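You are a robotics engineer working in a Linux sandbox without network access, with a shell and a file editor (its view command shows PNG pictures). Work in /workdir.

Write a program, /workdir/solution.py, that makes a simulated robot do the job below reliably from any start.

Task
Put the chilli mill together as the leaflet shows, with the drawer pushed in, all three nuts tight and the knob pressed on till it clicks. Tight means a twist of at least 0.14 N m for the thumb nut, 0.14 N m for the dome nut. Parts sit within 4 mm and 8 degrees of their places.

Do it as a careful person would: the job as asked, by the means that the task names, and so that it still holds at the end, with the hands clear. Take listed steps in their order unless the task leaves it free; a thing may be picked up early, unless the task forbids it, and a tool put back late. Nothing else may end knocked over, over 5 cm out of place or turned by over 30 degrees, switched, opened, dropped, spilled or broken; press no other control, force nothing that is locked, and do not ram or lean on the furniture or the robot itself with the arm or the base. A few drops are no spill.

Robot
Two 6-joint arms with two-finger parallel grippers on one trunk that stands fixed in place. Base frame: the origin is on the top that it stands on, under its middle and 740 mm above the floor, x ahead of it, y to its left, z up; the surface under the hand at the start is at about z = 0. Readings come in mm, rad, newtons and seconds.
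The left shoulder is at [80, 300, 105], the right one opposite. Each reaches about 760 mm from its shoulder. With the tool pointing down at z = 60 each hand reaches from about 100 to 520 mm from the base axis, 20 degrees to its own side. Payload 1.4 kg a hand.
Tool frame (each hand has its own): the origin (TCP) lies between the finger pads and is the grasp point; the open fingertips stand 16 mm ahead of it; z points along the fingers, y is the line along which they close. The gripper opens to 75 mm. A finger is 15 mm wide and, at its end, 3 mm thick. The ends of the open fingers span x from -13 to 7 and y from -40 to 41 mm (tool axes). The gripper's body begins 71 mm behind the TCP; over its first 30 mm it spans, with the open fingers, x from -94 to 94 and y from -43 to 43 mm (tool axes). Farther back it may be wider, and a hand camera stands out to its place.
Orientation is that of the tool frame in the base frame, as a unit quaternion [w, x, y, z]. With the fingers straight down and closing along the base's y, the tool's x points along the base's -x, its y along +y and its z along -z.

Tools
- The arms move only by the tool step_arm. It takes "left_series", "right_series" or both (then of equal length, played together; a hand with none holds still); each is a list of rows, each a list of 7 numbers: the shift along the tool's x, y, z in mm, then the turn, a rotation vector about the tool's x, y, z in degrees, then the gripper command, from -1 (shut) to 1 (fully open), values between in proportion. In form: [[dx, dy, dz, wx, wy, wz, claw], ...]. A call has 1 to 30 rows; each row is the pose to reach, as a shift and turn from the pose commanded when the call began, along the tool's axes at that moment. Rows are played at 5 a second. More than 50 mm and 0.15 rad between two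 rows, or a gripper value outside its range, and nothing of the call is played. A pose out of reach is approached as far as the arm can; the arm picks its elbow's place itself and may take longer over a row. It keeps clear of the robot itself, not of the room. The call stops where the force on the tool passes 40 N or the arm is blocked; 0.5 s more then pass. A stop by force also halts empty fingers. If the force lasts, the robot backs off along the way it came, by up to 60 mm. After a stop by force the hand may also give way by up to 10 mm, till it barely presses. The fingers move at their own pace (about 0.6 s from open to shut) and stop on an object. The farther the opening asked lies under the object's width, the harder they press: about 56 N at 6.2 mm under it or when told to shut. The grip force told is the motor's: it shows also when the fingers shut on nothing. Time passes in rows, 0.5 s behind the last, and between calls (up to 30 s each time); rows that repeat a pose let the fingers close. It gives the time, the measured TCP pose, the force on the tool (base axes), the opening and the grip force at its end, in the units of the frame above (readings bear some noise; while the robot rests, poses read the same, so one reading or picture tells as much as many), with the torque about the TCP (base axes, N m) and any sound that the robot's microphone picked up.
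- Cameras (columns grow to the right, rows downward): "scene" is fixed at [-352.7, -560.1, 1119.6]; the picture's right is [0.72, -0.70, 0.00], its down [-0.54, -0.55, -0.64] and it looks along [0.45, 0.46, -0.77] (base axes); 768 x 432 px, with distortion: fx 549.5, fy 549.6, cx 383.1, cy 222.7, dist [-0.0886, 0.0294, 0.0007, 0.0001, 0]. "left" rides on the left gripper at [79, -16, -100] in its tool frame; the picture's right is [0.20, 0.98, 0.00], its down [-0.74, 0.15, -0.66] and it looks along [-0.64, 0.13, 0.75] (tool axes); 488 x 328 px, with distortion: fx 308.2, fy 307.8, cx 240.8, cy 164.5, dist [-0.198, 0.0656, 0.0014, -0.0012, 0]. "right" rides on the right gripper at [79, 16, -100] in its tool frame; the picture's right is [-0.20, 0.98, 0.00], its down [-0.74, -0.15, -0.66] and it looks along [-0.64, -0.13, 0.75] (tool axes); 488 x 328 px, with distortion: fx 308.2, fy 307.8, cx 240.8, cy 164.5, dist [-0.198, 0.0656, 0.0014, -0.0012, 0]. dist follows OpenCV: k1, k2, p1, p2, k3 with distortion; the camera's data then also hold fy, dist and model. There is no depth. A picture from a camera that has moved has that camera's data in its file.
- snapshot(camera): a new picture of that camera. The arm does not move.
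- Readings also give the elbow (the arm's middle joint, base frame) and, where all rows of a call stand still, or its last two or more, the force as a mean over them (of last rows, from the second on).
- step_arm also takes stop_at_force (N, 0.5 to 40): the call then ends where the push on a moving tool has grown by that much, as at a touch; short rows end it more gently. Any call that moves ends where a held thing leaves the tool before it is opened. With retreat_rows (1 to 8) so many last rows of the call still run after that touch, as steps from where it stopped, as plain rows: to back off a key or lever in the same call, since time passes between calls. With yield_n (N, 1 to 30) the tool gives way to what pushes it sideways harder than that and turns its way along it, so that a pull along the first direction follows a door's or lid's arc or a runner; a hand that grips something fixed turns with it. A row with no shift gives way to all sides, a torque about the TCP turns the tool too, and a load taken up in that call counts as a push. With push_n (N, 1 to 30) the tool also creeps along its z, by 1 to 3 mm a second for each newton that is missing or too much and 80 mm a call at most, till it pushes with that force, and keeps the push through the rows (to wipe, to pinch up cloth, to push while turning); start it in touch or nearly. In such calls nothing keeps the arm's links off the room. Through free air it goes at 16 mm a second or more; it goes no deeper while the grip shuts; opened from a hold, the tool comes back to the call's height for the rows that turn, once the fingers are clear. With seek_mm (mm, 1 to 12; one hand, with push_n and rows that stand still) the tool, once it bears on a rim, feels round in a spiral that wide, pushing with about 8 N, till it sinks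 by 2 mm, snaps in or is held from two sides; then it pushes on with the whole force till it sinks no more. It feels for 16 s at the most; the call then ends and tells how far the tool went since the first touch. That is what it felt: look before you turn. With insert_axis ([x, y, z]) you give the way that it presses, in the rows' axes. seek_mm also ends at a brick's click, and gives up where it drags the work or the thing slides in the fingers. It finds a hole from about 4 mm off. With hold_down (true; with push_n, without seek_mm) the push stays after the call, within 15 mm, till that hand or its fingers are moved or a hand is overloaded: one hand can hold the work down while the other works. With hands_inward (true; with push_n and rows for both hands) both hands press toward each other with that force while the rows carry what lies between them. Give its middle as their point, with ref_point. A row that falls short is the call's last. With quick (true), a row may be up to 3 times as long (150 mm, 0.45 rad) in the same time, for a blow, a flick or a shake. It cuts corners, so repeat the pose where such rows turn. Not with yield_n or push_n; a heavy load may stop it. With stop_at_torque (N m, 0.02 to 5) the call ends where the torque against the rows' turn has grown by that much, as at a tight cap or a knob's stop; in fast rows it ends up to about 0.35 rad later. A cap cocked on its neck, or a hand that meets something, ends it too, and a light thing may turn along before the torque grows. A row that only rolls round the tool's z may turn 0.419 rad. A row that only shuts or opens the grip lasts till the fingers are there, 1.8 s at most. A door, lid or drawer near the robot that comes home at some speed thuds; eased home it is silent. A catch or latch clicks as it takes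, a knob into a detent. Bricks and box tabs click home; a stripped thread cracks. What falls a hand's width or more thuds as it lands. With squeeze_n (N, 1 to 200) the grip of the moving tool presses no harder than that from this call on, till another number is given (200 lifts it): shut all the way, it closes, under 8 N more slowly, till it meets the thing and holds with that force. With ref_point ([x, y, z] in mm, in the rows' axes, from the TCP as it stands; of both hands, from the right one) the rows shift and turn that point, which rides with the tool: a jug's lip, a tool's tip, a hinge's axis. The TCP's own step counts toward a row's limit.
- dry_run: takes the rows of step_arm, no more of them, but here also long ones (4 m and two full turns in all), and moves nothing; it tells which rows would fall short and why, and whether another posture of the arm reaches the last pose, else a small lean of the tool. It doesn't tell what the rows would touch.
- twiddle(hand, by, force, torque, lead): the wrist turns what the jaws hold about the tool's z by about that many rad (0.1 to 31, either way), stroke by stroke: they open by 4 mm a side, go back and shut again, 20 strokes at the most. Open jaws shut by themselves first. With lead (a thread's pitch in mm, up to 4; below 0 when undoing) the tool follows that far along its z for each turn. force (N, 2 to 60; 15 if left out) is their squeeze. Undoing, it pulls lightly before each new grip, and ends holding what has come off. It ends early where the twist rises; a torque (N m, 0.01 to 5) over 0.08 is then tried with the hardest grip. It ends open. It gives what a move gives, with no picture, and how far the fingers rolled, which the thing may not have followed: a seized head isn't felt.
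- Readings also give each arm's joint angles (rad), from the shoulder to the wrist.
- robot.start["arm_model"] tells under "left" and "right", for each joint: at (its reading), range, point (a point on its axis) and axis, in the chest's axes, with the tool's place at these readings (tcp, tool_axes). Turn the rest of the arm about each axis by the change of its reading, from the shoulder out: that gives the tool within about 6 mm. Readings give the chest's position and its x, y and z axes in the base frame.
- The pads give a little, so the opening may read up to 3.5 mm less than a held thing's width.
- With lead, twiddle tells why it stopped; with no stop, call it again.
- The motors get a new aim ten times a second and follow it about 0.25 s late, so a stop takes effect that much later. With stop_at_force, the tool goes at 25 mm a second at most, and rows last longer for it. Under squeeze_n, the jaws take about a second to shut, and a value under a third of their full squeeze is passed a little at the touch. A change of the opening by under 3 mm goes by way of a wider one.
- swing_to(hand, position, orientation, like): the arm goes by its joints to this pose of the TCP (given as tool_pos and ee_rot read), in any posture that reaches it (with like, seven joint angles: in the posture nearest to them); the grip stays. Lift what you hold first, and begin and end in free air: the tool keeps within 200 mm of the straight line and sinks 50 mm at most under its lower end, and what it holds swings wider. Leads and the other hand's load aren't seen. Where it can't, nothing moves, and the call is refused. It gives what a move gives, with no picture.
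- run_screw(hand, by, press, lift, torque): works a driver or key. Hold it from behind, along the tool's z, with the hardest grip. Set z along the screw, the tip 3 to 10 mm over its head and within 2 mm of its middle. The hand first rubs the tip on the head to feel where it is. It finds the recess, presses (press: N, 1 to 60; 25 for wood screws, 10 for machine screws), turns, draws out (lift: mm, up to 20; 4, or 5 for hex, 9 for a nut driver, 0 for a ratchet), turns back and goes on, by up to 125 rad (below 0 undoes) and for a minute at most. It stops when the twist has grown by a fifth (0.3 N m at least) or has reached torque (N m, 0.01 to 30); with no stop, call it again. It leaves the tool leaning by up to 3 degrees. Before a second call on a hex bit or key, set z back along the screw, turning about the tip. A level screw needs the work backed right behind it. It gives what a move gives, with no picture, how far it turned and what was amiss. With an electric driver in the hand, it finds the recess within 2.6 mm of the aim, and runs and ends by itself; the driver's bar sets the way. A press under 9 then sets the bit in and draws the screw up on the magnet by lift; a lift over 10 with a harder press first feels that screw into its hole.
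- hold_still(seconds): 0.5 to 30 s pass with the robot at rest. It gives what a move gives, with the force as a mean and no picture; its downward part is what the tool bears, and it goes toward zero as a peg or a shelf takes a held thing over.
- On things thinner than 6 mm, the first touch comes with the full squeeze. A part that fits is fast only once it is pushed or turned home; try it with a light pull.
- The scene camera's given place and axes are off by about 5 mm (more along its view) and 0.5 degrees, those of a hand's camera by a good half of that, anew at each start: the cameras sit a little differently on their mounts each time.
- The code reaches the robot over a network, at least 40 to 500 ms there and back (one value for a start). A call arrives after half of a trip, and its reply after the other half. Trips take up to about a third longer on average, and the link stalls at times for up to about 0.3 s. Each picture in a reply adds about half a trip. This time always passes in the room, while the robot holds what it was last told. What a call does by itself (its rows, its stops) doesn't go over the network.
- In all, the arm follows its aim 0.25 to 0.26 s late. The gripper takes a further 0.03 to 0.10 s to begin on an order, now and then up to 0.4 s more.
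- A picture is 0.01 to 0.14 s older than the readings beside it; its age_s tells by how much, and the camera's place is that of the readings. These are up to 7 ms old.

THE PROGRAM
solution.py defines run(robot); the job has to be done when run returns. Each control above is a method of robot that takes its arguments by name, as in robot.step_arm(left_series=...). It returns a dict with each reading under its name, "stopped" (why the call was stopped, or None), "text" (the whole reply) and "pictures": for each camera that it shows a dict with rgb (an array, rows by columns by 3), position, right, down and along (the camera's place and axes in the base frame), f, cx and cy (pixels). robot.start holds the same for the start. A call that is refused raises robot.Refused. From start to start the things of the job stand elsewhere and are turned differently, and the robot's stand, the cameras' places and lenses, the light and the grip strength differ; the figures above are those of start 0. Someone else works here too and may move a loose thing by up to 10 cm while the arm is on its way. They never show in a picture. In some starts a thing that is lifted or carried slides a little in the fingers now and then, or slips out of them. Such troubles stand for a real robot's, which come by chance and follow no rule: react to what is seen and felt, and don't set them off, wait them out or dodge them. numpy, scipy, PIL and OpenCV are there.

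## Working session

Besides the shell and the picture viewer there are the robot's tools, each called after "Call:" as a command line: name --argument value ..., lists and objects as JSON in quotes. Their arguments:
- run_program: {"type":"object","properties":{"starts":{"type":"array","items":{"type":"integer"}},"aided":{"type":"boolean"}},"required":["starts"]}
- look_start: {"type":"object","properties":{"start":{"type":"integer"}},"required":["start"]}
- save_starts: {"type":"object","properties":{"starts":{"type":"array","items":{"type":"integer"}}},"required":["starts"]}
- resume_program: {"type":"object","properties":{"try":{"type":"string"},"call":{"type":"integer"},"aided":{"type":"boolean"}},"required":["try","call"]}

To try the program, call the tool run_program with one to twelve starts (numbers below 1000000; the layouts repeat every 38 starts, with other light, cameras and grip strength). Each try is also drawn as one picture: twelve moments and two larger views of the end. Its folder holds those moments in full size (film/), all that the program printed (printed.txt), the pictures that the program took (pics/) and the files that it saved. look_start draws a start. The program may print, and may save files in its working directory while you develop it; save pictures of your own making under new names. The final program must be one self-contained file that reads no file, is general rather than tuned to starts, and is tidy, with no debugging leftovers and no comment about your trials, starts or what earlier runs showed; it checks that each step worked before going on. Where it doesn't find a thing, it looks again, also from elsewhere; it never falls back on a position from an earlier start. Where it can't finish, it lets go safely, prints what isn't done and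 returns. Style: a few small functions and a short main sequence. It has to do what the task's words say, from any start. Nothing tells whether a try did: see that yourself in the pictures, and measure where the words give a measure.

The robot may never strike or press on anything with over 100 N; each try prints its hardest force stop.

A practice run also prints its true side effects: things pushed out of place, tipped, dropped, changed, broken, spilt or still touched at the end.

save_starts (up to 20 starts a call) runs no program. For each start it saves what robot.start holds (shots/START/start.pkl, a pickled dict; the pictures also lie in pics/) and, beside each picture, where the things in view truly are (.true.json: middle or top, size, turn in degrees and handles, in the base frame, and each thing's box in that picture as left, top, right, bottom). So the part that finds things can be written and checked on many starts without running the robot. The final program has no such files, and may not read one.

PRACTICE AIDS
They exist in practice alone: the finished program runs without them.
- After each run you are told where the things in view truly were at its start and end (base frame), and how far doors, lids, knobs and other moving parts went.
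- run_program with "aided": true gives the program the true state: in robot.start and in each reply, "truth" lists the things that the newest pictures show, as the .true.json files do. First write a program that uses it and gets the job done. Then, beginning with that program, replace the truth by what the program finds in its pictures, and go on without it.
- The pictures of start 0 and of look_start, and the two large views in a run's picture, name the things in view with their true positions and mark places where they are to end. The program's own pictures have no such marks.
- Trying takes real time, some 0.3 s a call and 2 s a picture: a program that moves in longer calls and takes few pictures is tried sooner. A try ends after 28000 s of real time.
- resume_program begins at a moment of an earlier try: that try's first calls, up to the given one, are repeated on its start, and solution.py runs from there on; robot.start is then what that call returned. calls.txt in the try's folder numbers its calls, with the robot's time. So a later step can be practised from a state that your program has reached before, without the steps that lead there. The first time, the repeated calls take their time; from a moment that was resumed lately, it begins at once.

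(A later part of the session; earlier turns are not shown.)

```bash
cd /workdir/dev; cat src/30_vision.py src/60_find.py
```

```text
# ---------------------------------------------------------------- seeing

class View:
    """A picture and the pose of its camera."""

    def __init__(self, picture):
        self.rgb = np.asarray(picture['rgb'], np.float32)
        self.smooth = cv2.GaussianBlur(self.rgb, (0, 0), 0.6)
        self.size = np.array(self.rgb.shape[1::-1])
        self.focus = np.array([picture['f'], picture.get('fy', picture['f'])])
        self.centre = np.array([picture['cx'], picture['cy']])
        self.distortion = np.array(picture.get('dist', np.zeros(5)), float)
        axes = np.c_[picture['right'], picture['down'], picture['along']]
        self.pose = frame(Rotation.from_matrix(axes).as_matrix(), picture['position'])
        self.cover, self.near = [], []      # the camera's own hand, and the rest of the robot
        self.white = None

    def project(self, points):
        """Pixels of points in the camera's frame."""
        x, y = (points[..., k] / np.maximum(points[..., 2], 1) for k in (0, 1))
        r = np.minimum(x * x + y * y, 2)
        k1, k2, p1, p2, k3 = self.distortion
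        gain = 1 + r * (k1 + r * (k2 + r * k3))
        return self.centre + self.focus * np.stack([x * gain + 2 * p1 * x * y + p2 * (r + 2 * x * x),
                                                    y * gain + 2 * p2 * x * y + p1 * (r + 2 * y * y)], -1)

    def pixels(self, points):
        return self.project(apply(inv(self.pose), points))

    def inside(self, pixels, margin=3):
        return ((pixels > margin) & (pixels < self.size - 1 - margin)).all(-1)

    def sample(self, image, pixels):
        return cv2.remap(image, np.float32(pixels), None, cv2.INTER_CUBIC, borderMode=cv2.BORDER_REPLICATE)

    @cached_property
    def gradients(self):
        image = 2 * np.sqrt(self.smooth + 15)
        gx, gy = cv2.Sobel(image, -1, 1, 0, scale=1 / 8), cv2.Sobel(image, -1, 0, 1, scale=1 / 8)
        return (gx * gx).sum(2), (gy * gy).sum(2), (gx * gy).sum(2)

    @cached_property
    def grain(self):
        """The direction of the edges as (cos, sin) of twice their normal's angle; zero where there is none."""
        xx, yy, xy = self.gradients
        floor = cv2.GaussianBlur(xx + yy, (0, 0), 2) * 0.3 + 0.25 + 4 * np.median(xx + yy)
        return np.dstack([xx - yy, 2 * xy]) / (xx + yy + floor)[..., None]

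    def tints(self, points):
        """Redness, blueness and brightness, against the white of the board, of the pixels that show points."""
        colours = self.sample(self.smooth, self.pixels(points)[None])[0]
        red, green, blue = np.log((colours.clip(0) + 8) / (self.white + 8)).T
        return np.c_[red - green, blue - green, green]

    def support(self, pixels, normals):
        """How well the picture has edges across these normals, from -1 to 1."""
        grain = self.sample(self.grain, pixels)
        return grain[..., 0] * (normals[:, 0] ** 2 - normals[:, 1] ** 2) + grain[..., 1] * 2 * normals.prod(1)

    def nearest_edges(self, pixels, normals, sigma):
        """Offset along each normal of the likeliest edge, and its strength from 0 to 1."""
        offset = np.arange(-np.ceil(2.5 * sigma) - 1.5, np.ceil(2.5 * sigma) + 1.6, 0.5)
        line = pixels[:, None] + offset[:, None] * normals[:, None]
        sideways = normals[:, None, ::-1] * (1, -1)
        colour = sum(self.sample(self.smooth, line + k * sideways) for k in (-1, 0, 1)) / 3
        grey = colour[:, 1:-1].mean(2).clip(0) + 5
        slope = norm(colour[:, 2:] - colour[:, :-2], axis=2) * grey ** 0.6      # undoes the camera's gamma
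        before, peak, after = slope[:, :-2], slope[:, 1:-1], slope[:, 2:]
        place = offset[2:-2] + np.clip((before - after) / np.minimum(before - 2 * peak + after, -1e-6), -1, 1) / 4
        strength = peak / (grey[:, 1:-1] + 5) ** 1.1 * (peak >= before) * (peak > after)
        best = np.arange(len(pixels)), np.argmax(np.minimum(strength, 3) * np.exp(-0.3 * (place / sigma) ** 2), 1)
        return place[best], np.minimum(strength[best] / 1.5, 1) ** 2

    def unhidden(self, points, things):
        """Which points are in the picture and not behind any of the things."""
        eye = self.pose[:3, 3]
        local = apply(inv(self.pose), points)
        seen = self.inside(self.project(local)) & (local[:, 2] > 20)
        rays = unit(points - eye)
        for thing in things:
            towards = thing.middle - eye
            near = seen & (norm(np.cross(rays, towards), axis=1) < thing.shape.radius)
            if near.any():
                seen[near] = ~hidden(points[near] - eye, apply(thing.pose, thing.shape.faces) - eye)
        return seen

    def edges(self, things, others=()):
        """The edge pieces of things that show, as an array of (middle, extent)."""
        found = []
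        for thing in things:
            index = thing.shape.outline((inv(thing.pose) @ self.pose)[:3, 3])
            points = apply(thing.pose, thing.shape.points[index])
            seen = self.unhidden(points, [t for t in (*things, *others, *self.cover, *self.near) if t is not thing])
            found.append(np.stack([points, thing.shape.pieces[index] @ thing.pose[:3, :3].T], 1)[seen])
        return np.concatenate(found)


@dataclass
class Fit:
    """How far edges had to move about their pivot to meet the picture."""
    twist: np.ndarray
    spread: np.ndarray
    support: float = 0      # mean over the edges
    length: float = 0       # of the edges, in pixels
    weakest: float = 0      # the support of the edges that run in the worst direction
    share: float = 1        # of the thing that shows

    @property
    def evidence(self):
        return (self.support - 0.3) * self.length ** 0.7


def fit_edges(view, edges, pivot, prior, guesses=2, start=None):
    """Move edges by a twist about pivot, with covariance prior, till they lie on those of the picture."""
    if len(edges) < 8:
        return Fit(np.zeros(6), prior)
    camera = inv(view.pose) @ pivot
    ends = apply(inv(pivot), np.stack([edges[:, 0], edges[:, 0] + 0.1 * edges[:, 1]]))

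    def place(x):
        pixels, ahead = view.project(apply(camera @ twist(x), ends))
        nudged = view.project(apply(camera @ twist(x + 0.01 * np.eye(6)), ends[0]))
        lengths = 10 * norm(ahead - pixels, axis=1)
        return pixels, unit(ahead - pixels)[:, ::-1] * (1, -1), lengths, (nudged - pixels).transpose(1, 2, 0) / 0.01

    def refine(x, sigma):
        for sigma in (*np.geomspace(sigma, 0.8, 3 + int(sigma)), 0.6, 0.6):
            pixels, normals, lengths, slopes = place(x)
            offset, strength = view.nearest_edges(pixels, normals, sigma)
            across = np.einsum('nk,nkj->nj', normals, slopes)
            weight = strength * np.minimum(lengths, 8) / 8 / (sigma ** 2 + offset ** 2) * view.inside(pixels)
            information = across.T * weight @ across + inv(prior)
            x = x + np.linalg.solve(information, across.T @ (weight * offset) - np.linalg.solve(prior, x))
        pixels, normals, lengths, _ = place(x)
        support = view.support(pixels[None], normals)[0] * lengths
        by_direction = np.linalg.solve(normals.T * lengths @ normals + np.eye(2), normals.T * support @ normals)
        return Fit(x, inv(information), support.sum() / lengths.sum(), lengths.sum(), np.linalg.eigvals(by_direction).real.min())

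    if start is not None:
        return refine(start, 1.5)
    pixels, normals, lengths, slopes = place(np.zeros(6))
    mean = np.average(slopes, 0, lengths)
    roam = mean @ prior @ mean.T + 0.25 * np.eye(2)
    gain = prior @ mean.T @ inv(roam)
    # What no shift in the picture accounts for; its chief mode is tried both ways if it is large.
    rest = np.linalg.cholesky(prior - gain @ mean @ prior)
    powers, modes = np.linalg.eigh(np.einsum('nki,nkj,n->ij', slopes @ rest, slopes @ rest, lengths / lengths.sum()))
    sigma, fits = np.clip(np.sqrt(powers.sum()), 1.2, 6), []
    for x in np.outer((0, 1.3, -1.3)[:3 if powers[-1] > 20 and guesses > 1 else 1], rest @ modes[:, -1]):
        fits += [refine(x + gain @ s, sigma) for s in best_shifts(view, *place(x)[:3], roam, sigma, guesses)]
    return max(fits, key=lambda f: f.support - 0.004 * f.twist @ np.linalg.solve(prior, f.twist))


def best_shifts(view, pixels, normals, lengths, roam, blur, count):
    """The shifts in the picture, of covariance roam, that bring the most edge pieces onto edges."""
    reach = int(min(3 * np.sqrt(roam.diagonal().max()) + 1, 90))
    pixels = pixels.clip(0, view.size - 1)
    low = np.floor(pixels.min(0)).astype(int)
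    column, row = (np.round(pixels).astype(int) - low).T
    pattern = np.zeros((row.max() + 1, column.max() + 1, 2), np.float32)
    np.add.at(pattern, (row, column),
              np.c_[normals[:, 0] ** 2 - normals[:, 1] ** 2, 2 * normals.prod(1)] * lengths[:, None] / lengths.sum())
    padded = cv2.copyMakeBorder(view.grain, *[reach] * 4, cv2.BORDER_CONSTANT)
    window = padded[low[1]:low[1] + len(pattern) + 2 * reach, low[0]:low[0] + pattern.shape[1] + 2 * reach]
    score = cv2.GaussianBlur(cv2.matchTemplate(window, pattern, cv2.TM_CCORR), (0, 0), blur / 2)
    shifts = np.dstack(np.meshgrid(*[np.arange(-reach, reach + 1)] * 2))
    score = np.float32(score * np.exp(-0.03 * np.einsum('abi,ij,abj->ab', shifts, inv(roam), shifts)))
    peaks = score >= cv2.dilate(score, np.ones((5, 5)))
    return shifts[peaks][np.argsort(-score[peaks])[:count]]


def fit_thing(view, thing, prior, others=(), pivot=None, guesses=2):
    """The pose near thing.pose that fits the picture best, and that fit."""
    pivot = move(*thing.middle) if pivot is None else pivot
    others = [t for t in others if t is not thing]
    fit = fit_edges(view, view.edges([thing], others), pivot, prior, guesses)
    change = pivot @ twist(fit.twist) @ inv(pivot)
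    edges = view.edges([Thing(thing.shape, change @ thing.pose)], others)
    edges = np.stack([apply(inv(change), edges[:, 0]), edges[:, 1] @ change[:3, :3]], 1)
    fit = fit_edges(view, edges, pivot, prior, start=fit.twist)
    return pivot @ twist(fit.twist) @ inv(pivot) @ thing.pose, fit


# ---------------------------------------------------------------- finding

def balance(bench, arm, view):
    """Take the view's white from the board, or else from the camera's last picture of it."""
    x, y = np.meshgrid(np.arange(-150, 151, 20), np.arange(-370, 371, 20))
    points = apply(bench.board.pose, np.c_[x.ravel(), y.ravel(), np.full(x.size, BOARD_TOP)])
    points = points[view.unhidden(points, [bench.case, *view.cover, *view.near])]
    if len(points) > 30:
        arm.white = np.median(view.sample(view.smooth, view.pixels(points)[None])[0], 0)
    view.white = arm.white


def look(bench, arm):
    """A picture from the hand, its camera placed by the mill and, away from that, by the board."""
    view = arm.snapshot()
    if not arm.load and arm.opening > 25:
        arm.sight_fingers(view)
    view.near = bench.fixtures() + arm.twin.body() + arm.body()[:1]
    fixed = [bench.case, *(part for part in bench.fitted if part.kind not in bench.unsteady)]
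    if norm((arm.tool - bench.case.pose)[:2, 3]) > 130:
        fixed.append(bench.board)
    arm.sight(view, fixed, without(bench.things(), *fixed))
    balance(bench, arm, view)
    return view


def go(bench, arm, joints):
    make_room(bench, arm)
    if arm.follow(bench.route(arm, joints))['stopped'] or norm((arm.tool - arm.tool_at(joints))[:3, 3]) > 35:
        raise Trouble('the %s arm was stopped on its way' % arm.side)


def travel(bench, arm, tool):
    go(bench, arm, arm.nearest(tool))


def guesses_for(bench, part):
    """Poses that a resting part may have, with the play of their tilt: as believed, or leaning on the board's edge."""
    pose, foot = part.pose, part.pose[:3, 3]
    level = min((0, BOARD_TOP), key=lambda z: abs(z - foot[2]))
    upright = move(*foot[:2], (level + foot[2]) / 2, yaw=heading(pose))
    guesses = [(upright, 0.7) if lean(pose) < 3 and abs(level - foot[2]) < 5 else (pose, 3)]
    if lean(pose) < 40 and foot[2] < 16 and -6 < bench.off_board(foot) < 0.6 * part.kind.width:
        hinge = np.cross((0, 0, 1), unit(bench.off_board(foot + np.eye(3)) - bench.off_board(foot)))
        for angle in (0, 17, 30):
            leaning = twist([*part.middle, *angle * hinge]) @ move(yaw=heading(pose)) @ move(*-part.shape.middle)
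            guesses.append((bench.resting(part.shape, leaning), 3.5))
    return guesses


def track(bench, view, part, sigma):
    """Correct a resting part's pose from a picture; tell how well it shows, 0 if it does not."""
    guesses, others, best = guesses_for(bench, part), without(bench.things(), part), 0.3
    for play, handicap in ((sigma, 0), (3 * sigma, 0.08)):
        for index, (guess, tilt) in enumerate(guesses):
            prior = spread(play, play, max(2, play / 2), tilt, tilt, min(1.5 * play, 12))
            pose, fit = fit_thing(view, Thing(part.shape, guess, part.kind), prior, others, guesses=int(2 + play / 4))
            if fit.support - handicap - 0.02 * bool(index) > best:
                best, part.pose = fit.support - handicap, pose
        if best > 0.45:
            break
    return best * (best > 0.3)


def close_look(bench, point, used=()):
    """A picture of a point from near by, if possible from another side than the views used so far."""
    azimuth, tilt = np.meshgrid(np.arange(0, 360, 20), (-15, 0, 15, 30))
    tools = move(*point, yaw=azimuth.ravel()) @ move(pitch=180 - tilt.ravel()) @ move(z=np.array([[-75], [-120], [-165]]))
    tools, obstacles, costs = tools.reshape(-1, 4, 4), bench.obstacles(), []
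    solid = [thing for thing in obstacles if thing.distance(point) > 3]
    if SPINDLE in bench.missing():      # it is tall and may stand anywhere
        obstacles.append(Thing(UNSEEN, bench.board.pose))
    for arm in bench.arms:
        joints, rays = arm.joints_for(tools), (tools @ arm.mount)[:, :3, 3] - point
        cost = bench.posture_cost(arm, joints, OPEN, obstacles) + 0.5 * abs(joints - arm.read).max(1) + norm(rays, axis=1) / 40
        cost += np.minimum(bench.crowding(point + np.linspace(0.15, 0.8, 8)[:, None] * rays[:, None], 4, 10, solid), 10)
        cost += sum(np.interp(unit(rays) @ unit(view.pose[:3, 3] - point), (0.5, 0.9, 1), (0, 2.4, 15)) for view in used)
        costs.append(cost + 4 * abs(unit(rays)[:, 2] - 0.7) + BLOCKED * bool(arm.load))
    side, best = cheapest(np.array(costs))
    if costs[side][best] >= BLOCKED:
        raise Trouble('a place cannot be looked at')
    arm = bench.arms[side]
    arm.set_opening(OPEN)
    travel(bench, arm, tools[best])
    return look(bench, arm)


def make_room(bench, arm):
    """Take the other arm out of this one's way."""
    other = arm.twin
    if not other.load and abs(other.read - other.parked)[:4].max() > 0.2:
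        other.follow(bench.route(other, other.parked), rest=0)
```

```bash
cd /workdir/dev; cat src/65_search.py
```

```text
# ---------------------------------------------------------------- searching

def find_mill(bench):
    """Place the case and its board by the scene camera, with the arms swung aside if they hide it."""
    def fit_at(pivot):
        for play in (45, 6):
            edges = view.edges([Thing(CASE, pivot), Thing(BOARD, pivot @ BOARD_UNDER_CASE)])
            fit = fit_edges(view, edges, pivot, spread(play, play, 0.1, 0.02, 0.02, 1.5), guesses=1 + play // 40)
            pivot = pivot @ twist(fit.twist)
        return pivot, fit

    for swivel in (0, -0.5, 0.3):
        for arm in bench.arms:
            arm.follow(arm.line(move(z=max(200 - arm.tool[2, 3], 0)) @ arm.tool, 150))
            arm.follow(np.r_[swivel * np.sign(arm.base[1]), arm.read[1:]])
        view = View(bench.robot.snapshot(camera='scene')['pictures']['scene'])
        view.near = bench.fixtures() + [thing for arm in bench.arms for thing in arm.body()]
        pose, fit = max((fit_at(move(x, y, BOARD_TOP)) for x in (240, 380) for y in range(-600, 601, 100)),
                        key=lambda option: option[1].evidence)
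        if fit.support > 0.5 and fit.length > 700:
            bench.case, bench.board = Thing(CASE, pose), Thing(BOARD, pose @ BOARD_UNDER_CASE)
            bench.dish = Thing(DISH, bench.board.pose @ DISH_BY_BOARD)
            return
    raise Trouble('the mill is not found')


def outlooks(bench, arm, reaches):
    """Postures above all that may stand on the board, with the hand as steep as the wrist allows."""
    wrists = [(0, 0)] + [(s * yaw, s * roll) for s in (1, -1) for yaw in (0, -0.45) for roll in (0.7, 1.3, 1.85)]
    joints = np.array([straight + (swivel, 0, 0, 0, *wrist) for swivel in np.arange(-1.75, 1.8, 0.35) for wrist in wrists
                       for straight in arm.nearest(move(*arm.base) @ move(np.array(reaches), 0, 180, pitch=180))])
    return joints[bench.posture_cost(arm, joints, OPEN, bench.obstacles() + [Thing(UNSEEN, bench.board.pose)]) < 5]


def clearness(bench, arm, joints, spots):
    """How well, from 0 to 1, the hand's camera shows spots from each of these postures."""
    cameras = arm.tool_at(joints) @ arm.mount
    local = apply(inv(cameras), spots)
    x, y, z = np.moveaxis(local, -1, 0)
    eyes, distance = cameras[:, None, :3, 3], norm(local, axis=-1)
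    clear = (abs(x) < 0.8 * z) & (abs(y) < 0.5 * z) & (distance < 560)
    cover = np.concatenate([apply(inv(arm.mount) @ t.pose, t.shape.faces) for t in hand_cover(np.eye(4), OPEN)])
    clear[clear] = ~hidden(local[clear], cover)
    for share in (0.06, 0.12, 0.2, 0.3):
        clear[clear] = bench.case.distance((spots + share * (eyes - spots))[clear]) > 0
    steepness = (eyes - spots)[..., 2] / distance
    return clear * np.interp(distance, (380, 560), (1, 0)) * np.interp(steepness, (0.35, 0.6), (0, 1))


def sweep(bench, reaches):
    """Pictures from one outlook after another, each chosen to show the most of what is still unseen."""
    spots = table_grid(bench, 25).reshape(-1, 3)
    on_case = spots[:, 2] > CASE_TOP
    want = 1 / (1 + np.maximum(bench.off_board(spots), 0) / 100)
    want += sum(8 * np.exp(-norm((spots - part.middle)[:, :2], axis=1) / 70) for part in bench.lost)
    want *= np.min([thing.distance(spots) for thing in bench.fixtures()], 0) > 0
    want /= want.sum()
    options = [(arm, outlooks(bench, arm, reaches)) for arm in bench.near_arms()]
    options = [(arm, *option) for arm, joints in options for option in zip(joints, clearness(bench, arm, joints, spots))]

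    def gain(arm, joints, shows):
        worth = shows @ want * (1 if arm.error.any() else 0.3) + 0.5 * shows[on_case].mean() * (not arm.error.any())
        return worth / (1 + 0.25 * abs(joints - arm.read).max())

    while options:
        gains = [gain(*option) for option in options]
        if max(gains) < 0.008:
            return
        arm, joints, shows = options.pop(np.argmax(gains))
        with suppress(Trouble):
            arm.set_opening(OPEN)
            go(bench, arm, joints)
            want *= 1 - 0.9 * shows
            yield look(bench, arm)


def table_grid(bench, pitch):
    """Points just over the surfaces on which parts may lie."""
    x, y = np.meshgrid(np.arange(-290, 182, pitch), np.arange(-480, 481, pitch))
    points = apply(bench.board.pose, np.stack([x, y, 0 * x], -1))
    points[..., 2] = bench.level(points) + 9
    return points


def explained(bench, view, things, width):
    """A mask of the lines on which the edges of the board, the dish, the hand and the given things show."""
    mask = np.zeros(view.smooth.shape[:2], np.uint8)
    for middle, extent in view.edges([bench.board, bench.dish, *view.cover, *things]):
        cv2.polylines(mask, [np.int32(view.pixels(middle + np.outer((-0.6, 0.6), extent)).round())], False, 1, width)
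    return mask


def ignore_known(bench, view):
    """Keep the edges of fixed things from passing for those of a loose part."""
    view.grain = view.grain * np.float32(1 - 0.6 * explained(bench, view, [bench.case, *bench.fitted], 3))[..., None]


def oddness(bench, view, grid):
    """From 0 to 1, how full of unexplained edges a picture is at points of the grid; NaN where they are hidden."""
    contrast = np.sqrt(sum(view.gradients[:2]))
    edgy = np.clip(contrast - 0.7 - 2 * np.median(contrast), 0, 1) * (1 - explained(bench, view, bench.things(), 7))
    points = grid.reshape(-1, 3)
    seen = view.unhidden(points, without(bench.obstacles(), *bench.hints) + view.cover + view.near)
    seen &= norm(points - view.pose[:3, 3], axis=1) < 620
    seen = cv2.erode(np.float32(seen.reshape(grid.shape[:2])), np.ones((3, 3)))
    odd = view.sample(cv2.GaussianBlur(edgy, (0, 0), 1.5), view.pixels(grid))
    share = cv2.GaussianBlur(seen, (0, 0), 2.2)
    return np.where(share > 0.6, cv2.GaussianBlur(odd * seen, (0, 0), 2.2), np.nan)


@cache
def rests(kind):
    """The tilts in which a part can lie, upright first; a round or square one may also lean on something."""
    tilt, turn = np.meshgrid(np.arange(0, 181, 3), np.arange(0, 360 / kind.symmetry, 15))
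    poses, points = move(pitch=tilt) @ move(yaw=turn), kind.shape.points[::3]
    height = (poses[..., 2, :3] @ (points.mean(0) - points).T).max(-1)
    stable = (height <= minimum_filter(height, (5, 9), mode=('wrap', 'nearest'))) & (tilt > 0) & ((tilt < 180) | (turn == 0))
    leans = (27, 52, 72, 125)[:3 if kind.shape.radius > 40 else 4] if kind.symmetry > 2 else ()
    tilts = [move(), *poses[stable], *(move(pitch=angle) for angle in leans)]
    return [tilt for tilt in tilts if lean(tilt) < 95 or not kind.reversible]


def likeness(view, kind, points):
    """From 0 to 1, how well the pixels that show each of the points match a kind's colour."""
    mean, play = kind.colour
    return np.exp(-np.square((view.tints(points) - mean) / play).sum(1))


def rough_fits(bench, view, spot, kind, tipped):
    """A quick fit near a spot for each way in which a part may lie."""
    shape, ray, play = kind.shape, view.pose[:3, 3] - spot, 0.45 * kind.shape.radius
    for tilt in rests(kind)[:None if tipped else 1]:
        for yaw in np.arange(0, 360 / (kind.symmetry if abs(tilt[2, 2]) > 0.999 else 1), 18 if shape.radius > 40 else 30):
            part = Thing(shape, bench.resting(shape, move(*spot, yaw=yaw) @ tilt @ move(*-shape.middle)), kind)
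            part.pose = move(*ray[:2] * (part.middle - spot)[2] / ray[2]) @ part.pose
            pivot, edges = move(*part.middle), view.edges([part])
            stride = len(edges) // 70 + 1
            fit = fit_edges(view, edges[::stride] * [[1], [stride]], pivot, spread(play, play, 2, 4, 4, 7), guesses=1)
            part.pose = bench.resting(shape, pivot @ twist(fit.twist) @ inv(pivot) @ part.pose)
            yield part, fit


def temper(bench, view, part, fit):
    """Lower a fit's support if edges of one direction are missing, the colour is wrong or the part would have tipped."""
    points = apply(part.pose, part.shape.points[::3])
    seen = view.unhidden(points, bench.things() + view.cover + view.near)
    fit.support = min(fit.support, fit.weakest + 0.2)
    fit.support *= min(1, 0.5 + 1.7 * likeness(view, part.kind, points[seen]).mean()) if seen.any() else 0
    fit.support -= 0.03 * (lean(part.pose) > 20)
    fit.share = seen.mean()
    return fit


def matches(bench, view, spot, kind, tipped):
    """Parts of a kind that may explain a spot by their edges and their colour, each with its fit."""
    options = sorted(rough_fits(bench, view, spot, kind, tipped), key=lambda option: -option[1].evidence)
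    upright, others = ([option for option in options if (lean(option[0].pose) < 20) == wanted] for wanted in (True, False))
    for part, fit in upright[:3] + others[:4]:
        if fit.support > 0.24:
            part.pose, fit = max((fit_thing(view, Thing(kind.shape, guess, kind), spread(4, 4, 3, 5, 5, 5), bench.things(), guesses=1)
                                  for guess, _ in guesses_for(bench, part)), key=lambda option: option[1].support)
        yield part, temper(bench, view, part, fit)


def identify(bench, view, spot, tipped):
    """The missing part that best explains a spot, and how sure that is."""
    x, y = np.meshgrid(*[np.arange(-18, 19, 3)] * 2)
    patch = spot + np.c_[x.ravel(), y.ravel(), 0 * x.ravel()]
    kinds = [kind for kind in bench.missing() if (likeness(view, kind, patch) > 0.4).mean() > 0.06]
    options = [option for kind in kinds for option in matches(bench, view, spot, kind, tipped)]
    part, fit = max(options, key=lambda option: option[1].evidence, default=(None, None))
    if not part or any(other.distance(part.middle) < 4 and other.shape.radius >= part.shape.radius for other in bench.loose):
        return None, 0
    mistakes = sum(other.kind is part.kind and norm((other.middle - part.middle)[:2]) < 12 for other in bench.mistakes)
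    return part, fit.support * min(1, 0.15 + 1.2 * fit.share) - 0.04 * mistakes


def admit(bench, part, sureness, needed, hints):
    """Count a match as found if it is sure enough or bears out one of the hints; a fair one becomes a hint."""
    fair = sureness > 0.44
    if sureness > needed or fair and any(hint.kind is part.kind and norm(hint.middle - part.middle) < 8 for hint in hints):
        bench.loose = [other for other in bench.loose if part.distance(other.middle) > 2] + [part]
        bench.hints = [hint for hint in bench.hints if hint.kind in bench.missing() and part.distance(hint.middle) > 10]
        return True
    if fair:
        bench.hints.append(part)
    return False


def recognise(bench, view, bare, close_to=None):
    """Add the missing parts that a picture shows, and mark in bare where it shows none. Give the odd spots that are left."""
    grid, tried, hints = table_grid(bench, 4), [], list(bench.hints)
    for part in bench.loose:
        if view.unhidden(apply(part.pose, part.shape.points[::5]), view.cover + [bench.case]).mean() > 0.7:
            track(bench, view, part, 4)
    ignore_known(bench, view)
    while True:
        odd = oddness(bench, view, grid)
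        bare |= odd < 0.02
        odd = np.nan_to_num(odd) * ~bare
        peaks = (odd > 0.1) & (odd >= maximum_filter(odd, 13))
        for spot in [*grid[peaks][np.argsort(-odd[peaks])], *[close_to] * (close_to is not None)]:
            if all(norm(spot - other) > 20 for other in tried):
                tried.append(spot)
                close = close_to is not None and norm(spot - close_to) < 60
                needed = max(0.46 - 0.03 * bench.vain_looks, 0.36) if close else 0.55
                if admit(bench, *identify(bench, view, spot, close), needed, hints):
                    break
        else:
            return list(grid[peaks])


def search(bench, done):
    """Look for the missing parts till done: where they were lost, all over the table, then closely at what is doubtful."""
    def examine(point, looks):
        used = []
        with suppress(Trouble):
            while len(used) < looks and not done():
                used.append(close_look(bench, point, used))
                recognise(bench, used[-1], bare, point)

    for reaches in ((210, 290, 380), (250, 330, 420)):
        bare, doubts = np.zeros(table_grid(bench, 4).shape[:2], bool), []
        for part in bench.lost:
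            examine(part.middle * (1, 1, 0) + (0, 0, bench.level(part.middle) + 9), 1)
        for view in sweep(bench, reaches) if not done() else ():
            doubts += [(view, spot) for spot in recognise(bench, view, bare)]
            if done():
                break
        doubts = [(view, spot) for view, spot in doubts if not bare.ravel()[norm(table_grid(bench, 4) - spot, axis=2).argmin()]
                  and all(part.distance(spot) > 12 for part in bench.things())]
        seen = []
        for _, spot in sorted(doubts, key=lambda doubt: -identify(bench, *doubt, True)[1]) if not done() else ():
            fresh = all(norm(spot - other) > 45 for other in seen) and all(part.distance(spot) > 12 for part in bench.loose)
            if fresh and len(seen) < 8:
                seen.append(spot)
                examine(spot, 2 if len(seen) < 4 else 1)
        bench.lost = [part for part in bench.lost if part.kind in bench.missing()]
        if done():
            break
        bench.vain_looks += 1
    bench.hints = []
    return [spot for _, spot in doubts] if done() else []


def survey(bench):
    """Find the mill, its parts, and what else stands beside the board."""
    find_mill(bench)
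    for spot in search(bench, lambda: not bench.missing()):
        if bench.off_board(spot) > 25 and all(part.distance(spot) > 50 for part in bench.loose):
            bench.clutter.append(Thing(CLUTTER, move(*spot[:2])))


def likeliest(bench, views, part):
    """The way to lie, near a part's pose, that two pictures agree on best; and its support in them."""
    def fits(option):
        found = []
        for view, play in zip([*views, *views], (3, 3, 1.5, 1.5)):
            option.pose, fit = fit_thing(view, option, spread(*[play] * 6), bench.things(), guesses=1)
            found.append(temper(bench, view, option, fit))
        return option, found[2:]

    options = [option for view in views for option, fit in matches(bench, view, part.middle, part.kind, True) if fit.support > 0.25]
    option, found = max(map(fits, [Thing(part.shape, part.pose, part.kind), *options]),
                        key=lambda both: sum(fit.evidence for fit in both[1]))
    return option.pose, sum(fit.support * fit.length for fit in found) / (sum(fit.length for fit in found) + 20)


def scrutinise(bench, part):
    """Settle from two sides how a part lies, or forget it if it is not there."""
    views = [close_look(bench, part.middle)]
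    views.append(close_look(bench, part.middle, views))
    for view in views:
        ignore_known(bench, view)
    bench.loose.remove(part)
    pose, support = likeliest(bench, views, part)
    bench.loose.append(part)
    if support > max(0.4 - 0.025 * bench.vain_looks, 0.28):
        part.pose, part.vetted = pose, True
    else:
        bench.vain_looks += 1
        bench.forget(part)


def locate(bench, kind):
    """The loose parts of a kind, looked for anew if none is known. Those that have tipped or were lost are checked."""
    def known():
        return [part for part in bench.loose if part.kind is kind]

    for _ in range(4):
        if not known():
            search(bench, known)
        if not known():
            break
        for part in known():
            if not part.vetted and (lean(part.pose) > 20 or any(lost.kind is kind for lost in bench.mistakes)):
                scrutinise(bench, part)
        if known():
            return known()
    raise Trouble('the %s is not found' % kind.name)
```

```bash
cd /workdir/dev; cat src/70_handle.py src/90_main.py
```

```text
# ---------------------------------------------------------------- handling

def regard_load(bench, arm):
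    """Check that the load is still held, and correct the grip from a new picture."""
    load = arm.load
    if not arm.holds(load.kind):
        raise Trouble('the %s is not in the fingers' % load.kind.name)
    view, others = look(bench, arm), without(bench.things(), load)
    pad = arm.tool @ move(z=PAD)
    down = unit(-pad[2, :3] * (1, 0, 1))
    slips = [(1.5, 0, move())] + [(5, 0.1 + slide / 600 + abs(swing) / 900, move(*slide * down, pitch=swing))
                                  for swing in (0, 20, -20, 45, -45) for slide in (0, 10, 20, 30)]
    best = 0.25
    for play, handicap, slip in slips:
        prior = spread(play, 0.4, play, 0.5, 1.5 * play, 0.5)
        prior[3:, 3:] += 9 * np.outer(load.pose[2, :3] @ pad[:3, :3], load.pose[2, :3] @ pad[:3, :3])
        pose, fit = fit_thing(view, Thing(load.shape, pad @ slip @ inv(pad) @ load.pose, load.kind), prior, others, pad)
        if fit.support - handicap > best and fit.length > 60:
            best, arm.grip = fit.support - handicap, inv(arm.tool) @ pose
        if best > 0.42:
            break
    load.pose = arm.tool @ arm.grip


def check_grip(bench, carry):
    """Make sure that the load sits in the fingers about as planned."""
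    arm = carry.arm
    regard_load(bench, arm)
    slip = untwist(move(z=-PAD) @ arm.grip @ carry.tool @ move(z=PAD))
    if norm(slip[:3]) > 7 or norm(slip[3:]) > 16:
        raise Trouble('the %s has slid in the fingers' % arm.load.kind.name)


def best_opening(bench, part, carry):
    """What the pick of a carry costs with the opening that suits it best, and that opening."""
    joints, obstacles = carry.arm.joints_for(carry.pick(part))[None], without(bench.obstacles(), part)
    return min((bench.posture_cost(carry.arm, joints, opening, obstacles)[0] - opening / 20, opening)
               for opening in np.minimum(part.kind.width + np.array([26, 20, 16, 12]), OPEN))


def approach(bench, part, carry):
    """Bring the open hand before a part; tell whether that lies as it was planned for."""
    arm, expected = carry.arm, part.pose
    planned, opening = best_opening(bench, part, carry)
    arm.set_opening(opening)
    part.failed.append((carry, 6, 25))
    travel(bench, arm, move(z=12) @ carry.pick(part) @ move(z=-38))
    support = track(bench, look(bench, arm), part, 5)
    if not support:
        bench.forget(part)
        return False
    if support < 0.52 and not part.vetted:
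        part.failed.pop()
        scrutinise(bench, part)
        return False
    change, (cost, opening) = untwist(inv(expected) @ part.pose), best_opening(bench, part, carry)
    if norm(change[:3]) > 12 or norm(change[3:]) > 15:
        part.failed, part.vetted = [], False
    elif cost > planned + 5:
        part.failed.pop()
    else:
        arm.set_opening(opening)
        return True
    return False


def lift(bench, arm):
    arm.follow(arm.line(bench.way_out(arm.load)[-1] @ inv(arm.load.pose) @ arm.tool, 70))


def grasp(bench, part, carry):
    """Close the hand on a part. If the fingertips stick on what it stands on, lift them and aim higher."""
    arm, rise, sticking = carry.arm, 0, False
    for _ in range(4):
        if sticking:
            rise += 1.5
            arm.follow(arm.line(move(z=8) @ arm.tool))
        sticking = arm.settle(arm.line(move(z=rise) @ carry.pick(part), 70), 1.5, limit=10)
        track(bench, look(bench, arm), part, 2)
        miss = norm((move(z=rise) @ carry.pick(part) - arm.tool)[:3, 3])
        if miss < 2.2 + rise / 3:
            break
    if miss > 6:
        raise Trouble('the hand does not get to the %s' % part.kind.name)
    off = untwist(inv(carry.pick(part)) @ arm.tool)
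    arm.set_opening(0, squeeze_n=200)
    if not arm.holds(part.kind):
        let_go(bench, arm)
        bench.forget(part)
        raise Trouble('the fingers do not close on the %s' % part.kind.name)
    arm.load, arm.grip = part, inv(carry.tool @ twist(off * (1, 0, 1, 0, 1, 0)))


def take(bench, part, carry):
    grasp(bench, part, carry)
    lift(bench, carry.arm)
    check_grip(bench, carry)
    bench.vain_looks = 0


def align(bench, arm, pose, within):
    """Bring the load to a pose in the air, by sight."""
    for _ in range(4):
        arm.settle(arm.line(pose @ inv(arm.grip), 60), 0.8 * within)
        regard_load(bench, arm)
        miss = norm((arm.load.pose - pose)[:3, 3] * (1, 1, 0.4))
        if miss < within + 0.4:
            return
    if miss > within + 2.5:
        raise Trouble('the %s cannot be lined up' % arm.load.kind.name)


def steer(arm, poses, **options):
    """Take the load through poses, whatever it touches."""
    return arm.follow(arm.nearest(poses @ inv(arm.grip), arm.grip[:3, 3]), **options)


def let_go(bench, arm):
    """Open the hand and draw it back along the line that leaves the most room."""
    arm.load = None
    arm.set_opening(arm.opening + 15)
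    tool, obstacles = arm.tool, bench.obstacles() + arm.twin.body()
    back, up = -tool[:3, 2], np.array([0, 0, 1])
    level = unit((back - 0.3 * tool[:3, 0]) * (1, 1, 0))

    def cost(path):
        points, radii, room = arm.balls(path, arm.opening)
        on_the_way = np.minimum(bench.crowding(points, radii, room, obstacles), 30).mean()
        return on_the_way + 0.1 * min(bench.crowding(points[-1], radii, room + 16, obstacles), 300) + len(path) / 10

    paths = [arm.line(move(*length * unit(way)) @ tool, 70) for length in (40, 70)
             for way in (back + 0.15 * up, back + up, up, back + level, level + 0.3 * up)]
    arm.follow(min(paths, key=cost), rest=1)


def set_down(bench, arm, pose):
    """Put the load on the board, and see how it comes to rest."""
    part = arm.load
    travel(bench, arm, move(z=25) @ pose @ inv(arm.grip))
    regard_load(bench, arm)
    arm.settle(arm.line(move(z=6) @ pose @ inv(arm.grip), 60), 1.5, limit=10)
    regard_load(bench, arm)
    steer(arm, move(z=np.array([4, 2, 0, -1, -1.5])) @ pose)
    let_go(bench, arm)
    part.failed, part.vetted = [], False
    if not track(bench, look(bench, arm), part, 4):
        bench.forget(part)


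def put_by(bench, arm, choice):
    """Set the load down where the grip that the hand has allows; each further choice is a worse place."""
    part = arm.load
    leans = 0, 0.8 * part.kind.tipping, 90, 104, 135, 180
    held = np.array([held for held, _ in stopovers(bench, part, leans, [inv(arm.grip)])])
    if not len(held):
        raise Trouble('there is no room to set the %s down' % part.kind.name)
    drops = np.repeat((0, 7, 15), len(held))
    poses = move(z=drops) @ np.tile(held, (3, 1, 1))
    costs = bench.posture_cost(arm, arm.joints_for(poses @ inv(arm.grip)), arm.opening + 15, without(bench.obstacles(), part))
    costs += drops + lean(poses) / 3 + norm((poses - part.pose)[:, :3, 3], axis=1) / 100
    for _ in range(choice):
        costs[norm((poses - poses[np.argmin(costs)])[:, :3, 3], axis=1) < 50] += BLOCKED
    set_down(bench, arm, poses[np.argmin(costs)])


def choose(bench, parts, way, aside=False):
    """The part and the carry that cost the least, among those that the robot allows."""
    for _ in range(30):
        part, carry = min(((part, plan(bench, part, way, aside)) for part in parts), key=lambda option: option[1].cost)
        if carry.cost >= BLOCKED:
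            break
        make_room(bench, carry.arm)
        ends = way @ inv(way[0]) @ carry.goal if carry.final else carry.goal[None]
        if all(map(carry.arm.allows, (carry.pick(part), *ends @ carry.tool))):
            return part, carry
    bench.forget(part)
    raise Trouble('no grip on the %s leads to its place' % part.kind.name)


def fetch(bench, kind, way):
    """Pick up a part with a grip that suits its goal, gripping it anew on the way if need be."""
    for _ in range(7):
        part, carry = choose(bench, locate(bench, kind), way)
        if approach(bench, part, carry):
            take(bench, part, carry)
            if carry.final:
                return carry
            set_down(bench, carry.arm, carry.goal)
    raise Trouble('the %s cannot be picked up' % kind.name)


def recover(bench):
    """After a mishap, get both hands empty and clear."""
    for arm in bench.arms:
        for choice in range(3):
            if arm.load in bench.loose and arm.holds(arm.load.kind):
                with suppress(Trouble):
                    lift(bench, arm)
                with suppress(Trouble):
                    put_by(bench, arm, choice)
        if arm.load in bench.loose:
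            bench.forget(arm.load)
        if arm.load or bench.crowding(*arm.balls(arm.read, arm.opening), bench.things()) >= BLOCKED:
            let_go(bench, arm)


# ---------------------------------------------------------------- the job

STEPS = (
    (fit_drawer, Seat(DRAWER, (-30, 0, 21.5))),
    (fit_part, Seat(SPINDLE, (0, 0, 66), (Gate(6.3, wobble, 2.5, 6),), hover=12)),
    (fit_part, Seat(RING, (0, 0, 72.3), (Gate(116), Gate(7.2, corner_first, 2.5, 5, 4, depth=7)))),
    (fit_part, Seat(HOPPER, (0, 0, 79.8), (Gate(109), Gate(18.5, wobble, 4.5, depth=19)))),
    (fit_thumb_nut, Seat(NUT, (0, 66, 84.3), (Gate(13.7, wobble, 3.5),), proud=7)),
    (fit_thumb_nut, Seat(NUT, (0, -66, 84.3), (Gate(13.7, wobble, 3.5),), proud=7)),
    (fit_part, Seat(LID, (0, 0, 132.4), (Gate(55.5, wobble, 2, depth=18), Gate(33, wobble, 3, depth=20),
                                         Gate(5.5, wobble, 3, 2, depth=5)))),
    (fit_part, Seat(SPACER, (0, 0, 153.3), (Gate(34.6, wobble, 2, depth=18), Gate(12.3, wobble, 3, depth=13)))),
    (fit_part, Seat(CRANK, (0, 0, CRANK_HEIGHT), (Gate(23.6, wobble, 3, depth=10), Gate(11.1, wobble, 2.5, 2, 12, 11),
                                                  Gate(6.5, wobble, 1.5, 2, 4)))),
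    (fit_dome_nut, Seat(DOME, (0, 0, 177), (Gate(10.9, wobble, 3.5),), proud=6)),
    (fit_knob, Seat(KNOB, (0, -78.1, 170.7), (Gate(20.2, wobble, 3.5, depth=12),), sight=sight_crank)),
)


def attempt(bench, step, *arguments):
    """Try a step and tell whether it worked; if not, get ready for a new try."""
    try:
        step(bench, *arguments)
        return True
    except (Trouble, ValueError) as trouble:        # the latter: a fit or a choice that has no solution
        print(trouble)
        with suppress(Trouble, ValueError):
            recover(bench)
        return False


def inspect(bench, done):
    """After a mishap, see how the crank stands, and check the part fitted last if it is one that can fall off."""
    if any(part.kind is CRANK for part in bench.fitted):
        sight_crank(bench, close_look(bench, bench.case.pose[:3, 3] + (0, 0, CRANK_HEIGHT)))
    if bench.fitted and (bench.fitted[-1].kind is SPINDLE or len(bench.fitted) > done):
        bench.loose.append(bench.fitted.pop())
        confirm(bench, bench.loose[-1], bench.loose[-1].pose)


def assemble(bench):
    """Work through the steps, going back if a fitted part has fallen off; tell how many are done."""
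    done, mishaps = 0, [0] * len(STEPS)
    while done < len(STEPS) and max(mishaps) < 8 and bench.vain_looks < 12:
        if attempt(bench, *STEPS[done]):
            done += 1
        else:
            mishaps[done] += 1
            attempt(bench, inspect, done)
            done = min(done, len(bench.fitted))
    return done


def run(robot):
    bench, done = Bench(robot), 0
    if attempt(bench, survey) or attempt(bench, survey):
        done = assemble(bench)
        for arm in bench.arms:
            attempt(bench, make_room, arm)
    left = [seat.kind.name for _, seat in STEPS[done:]]
    print('not done: ' + ', '.join(left) if left else 'the mill is put together')
```

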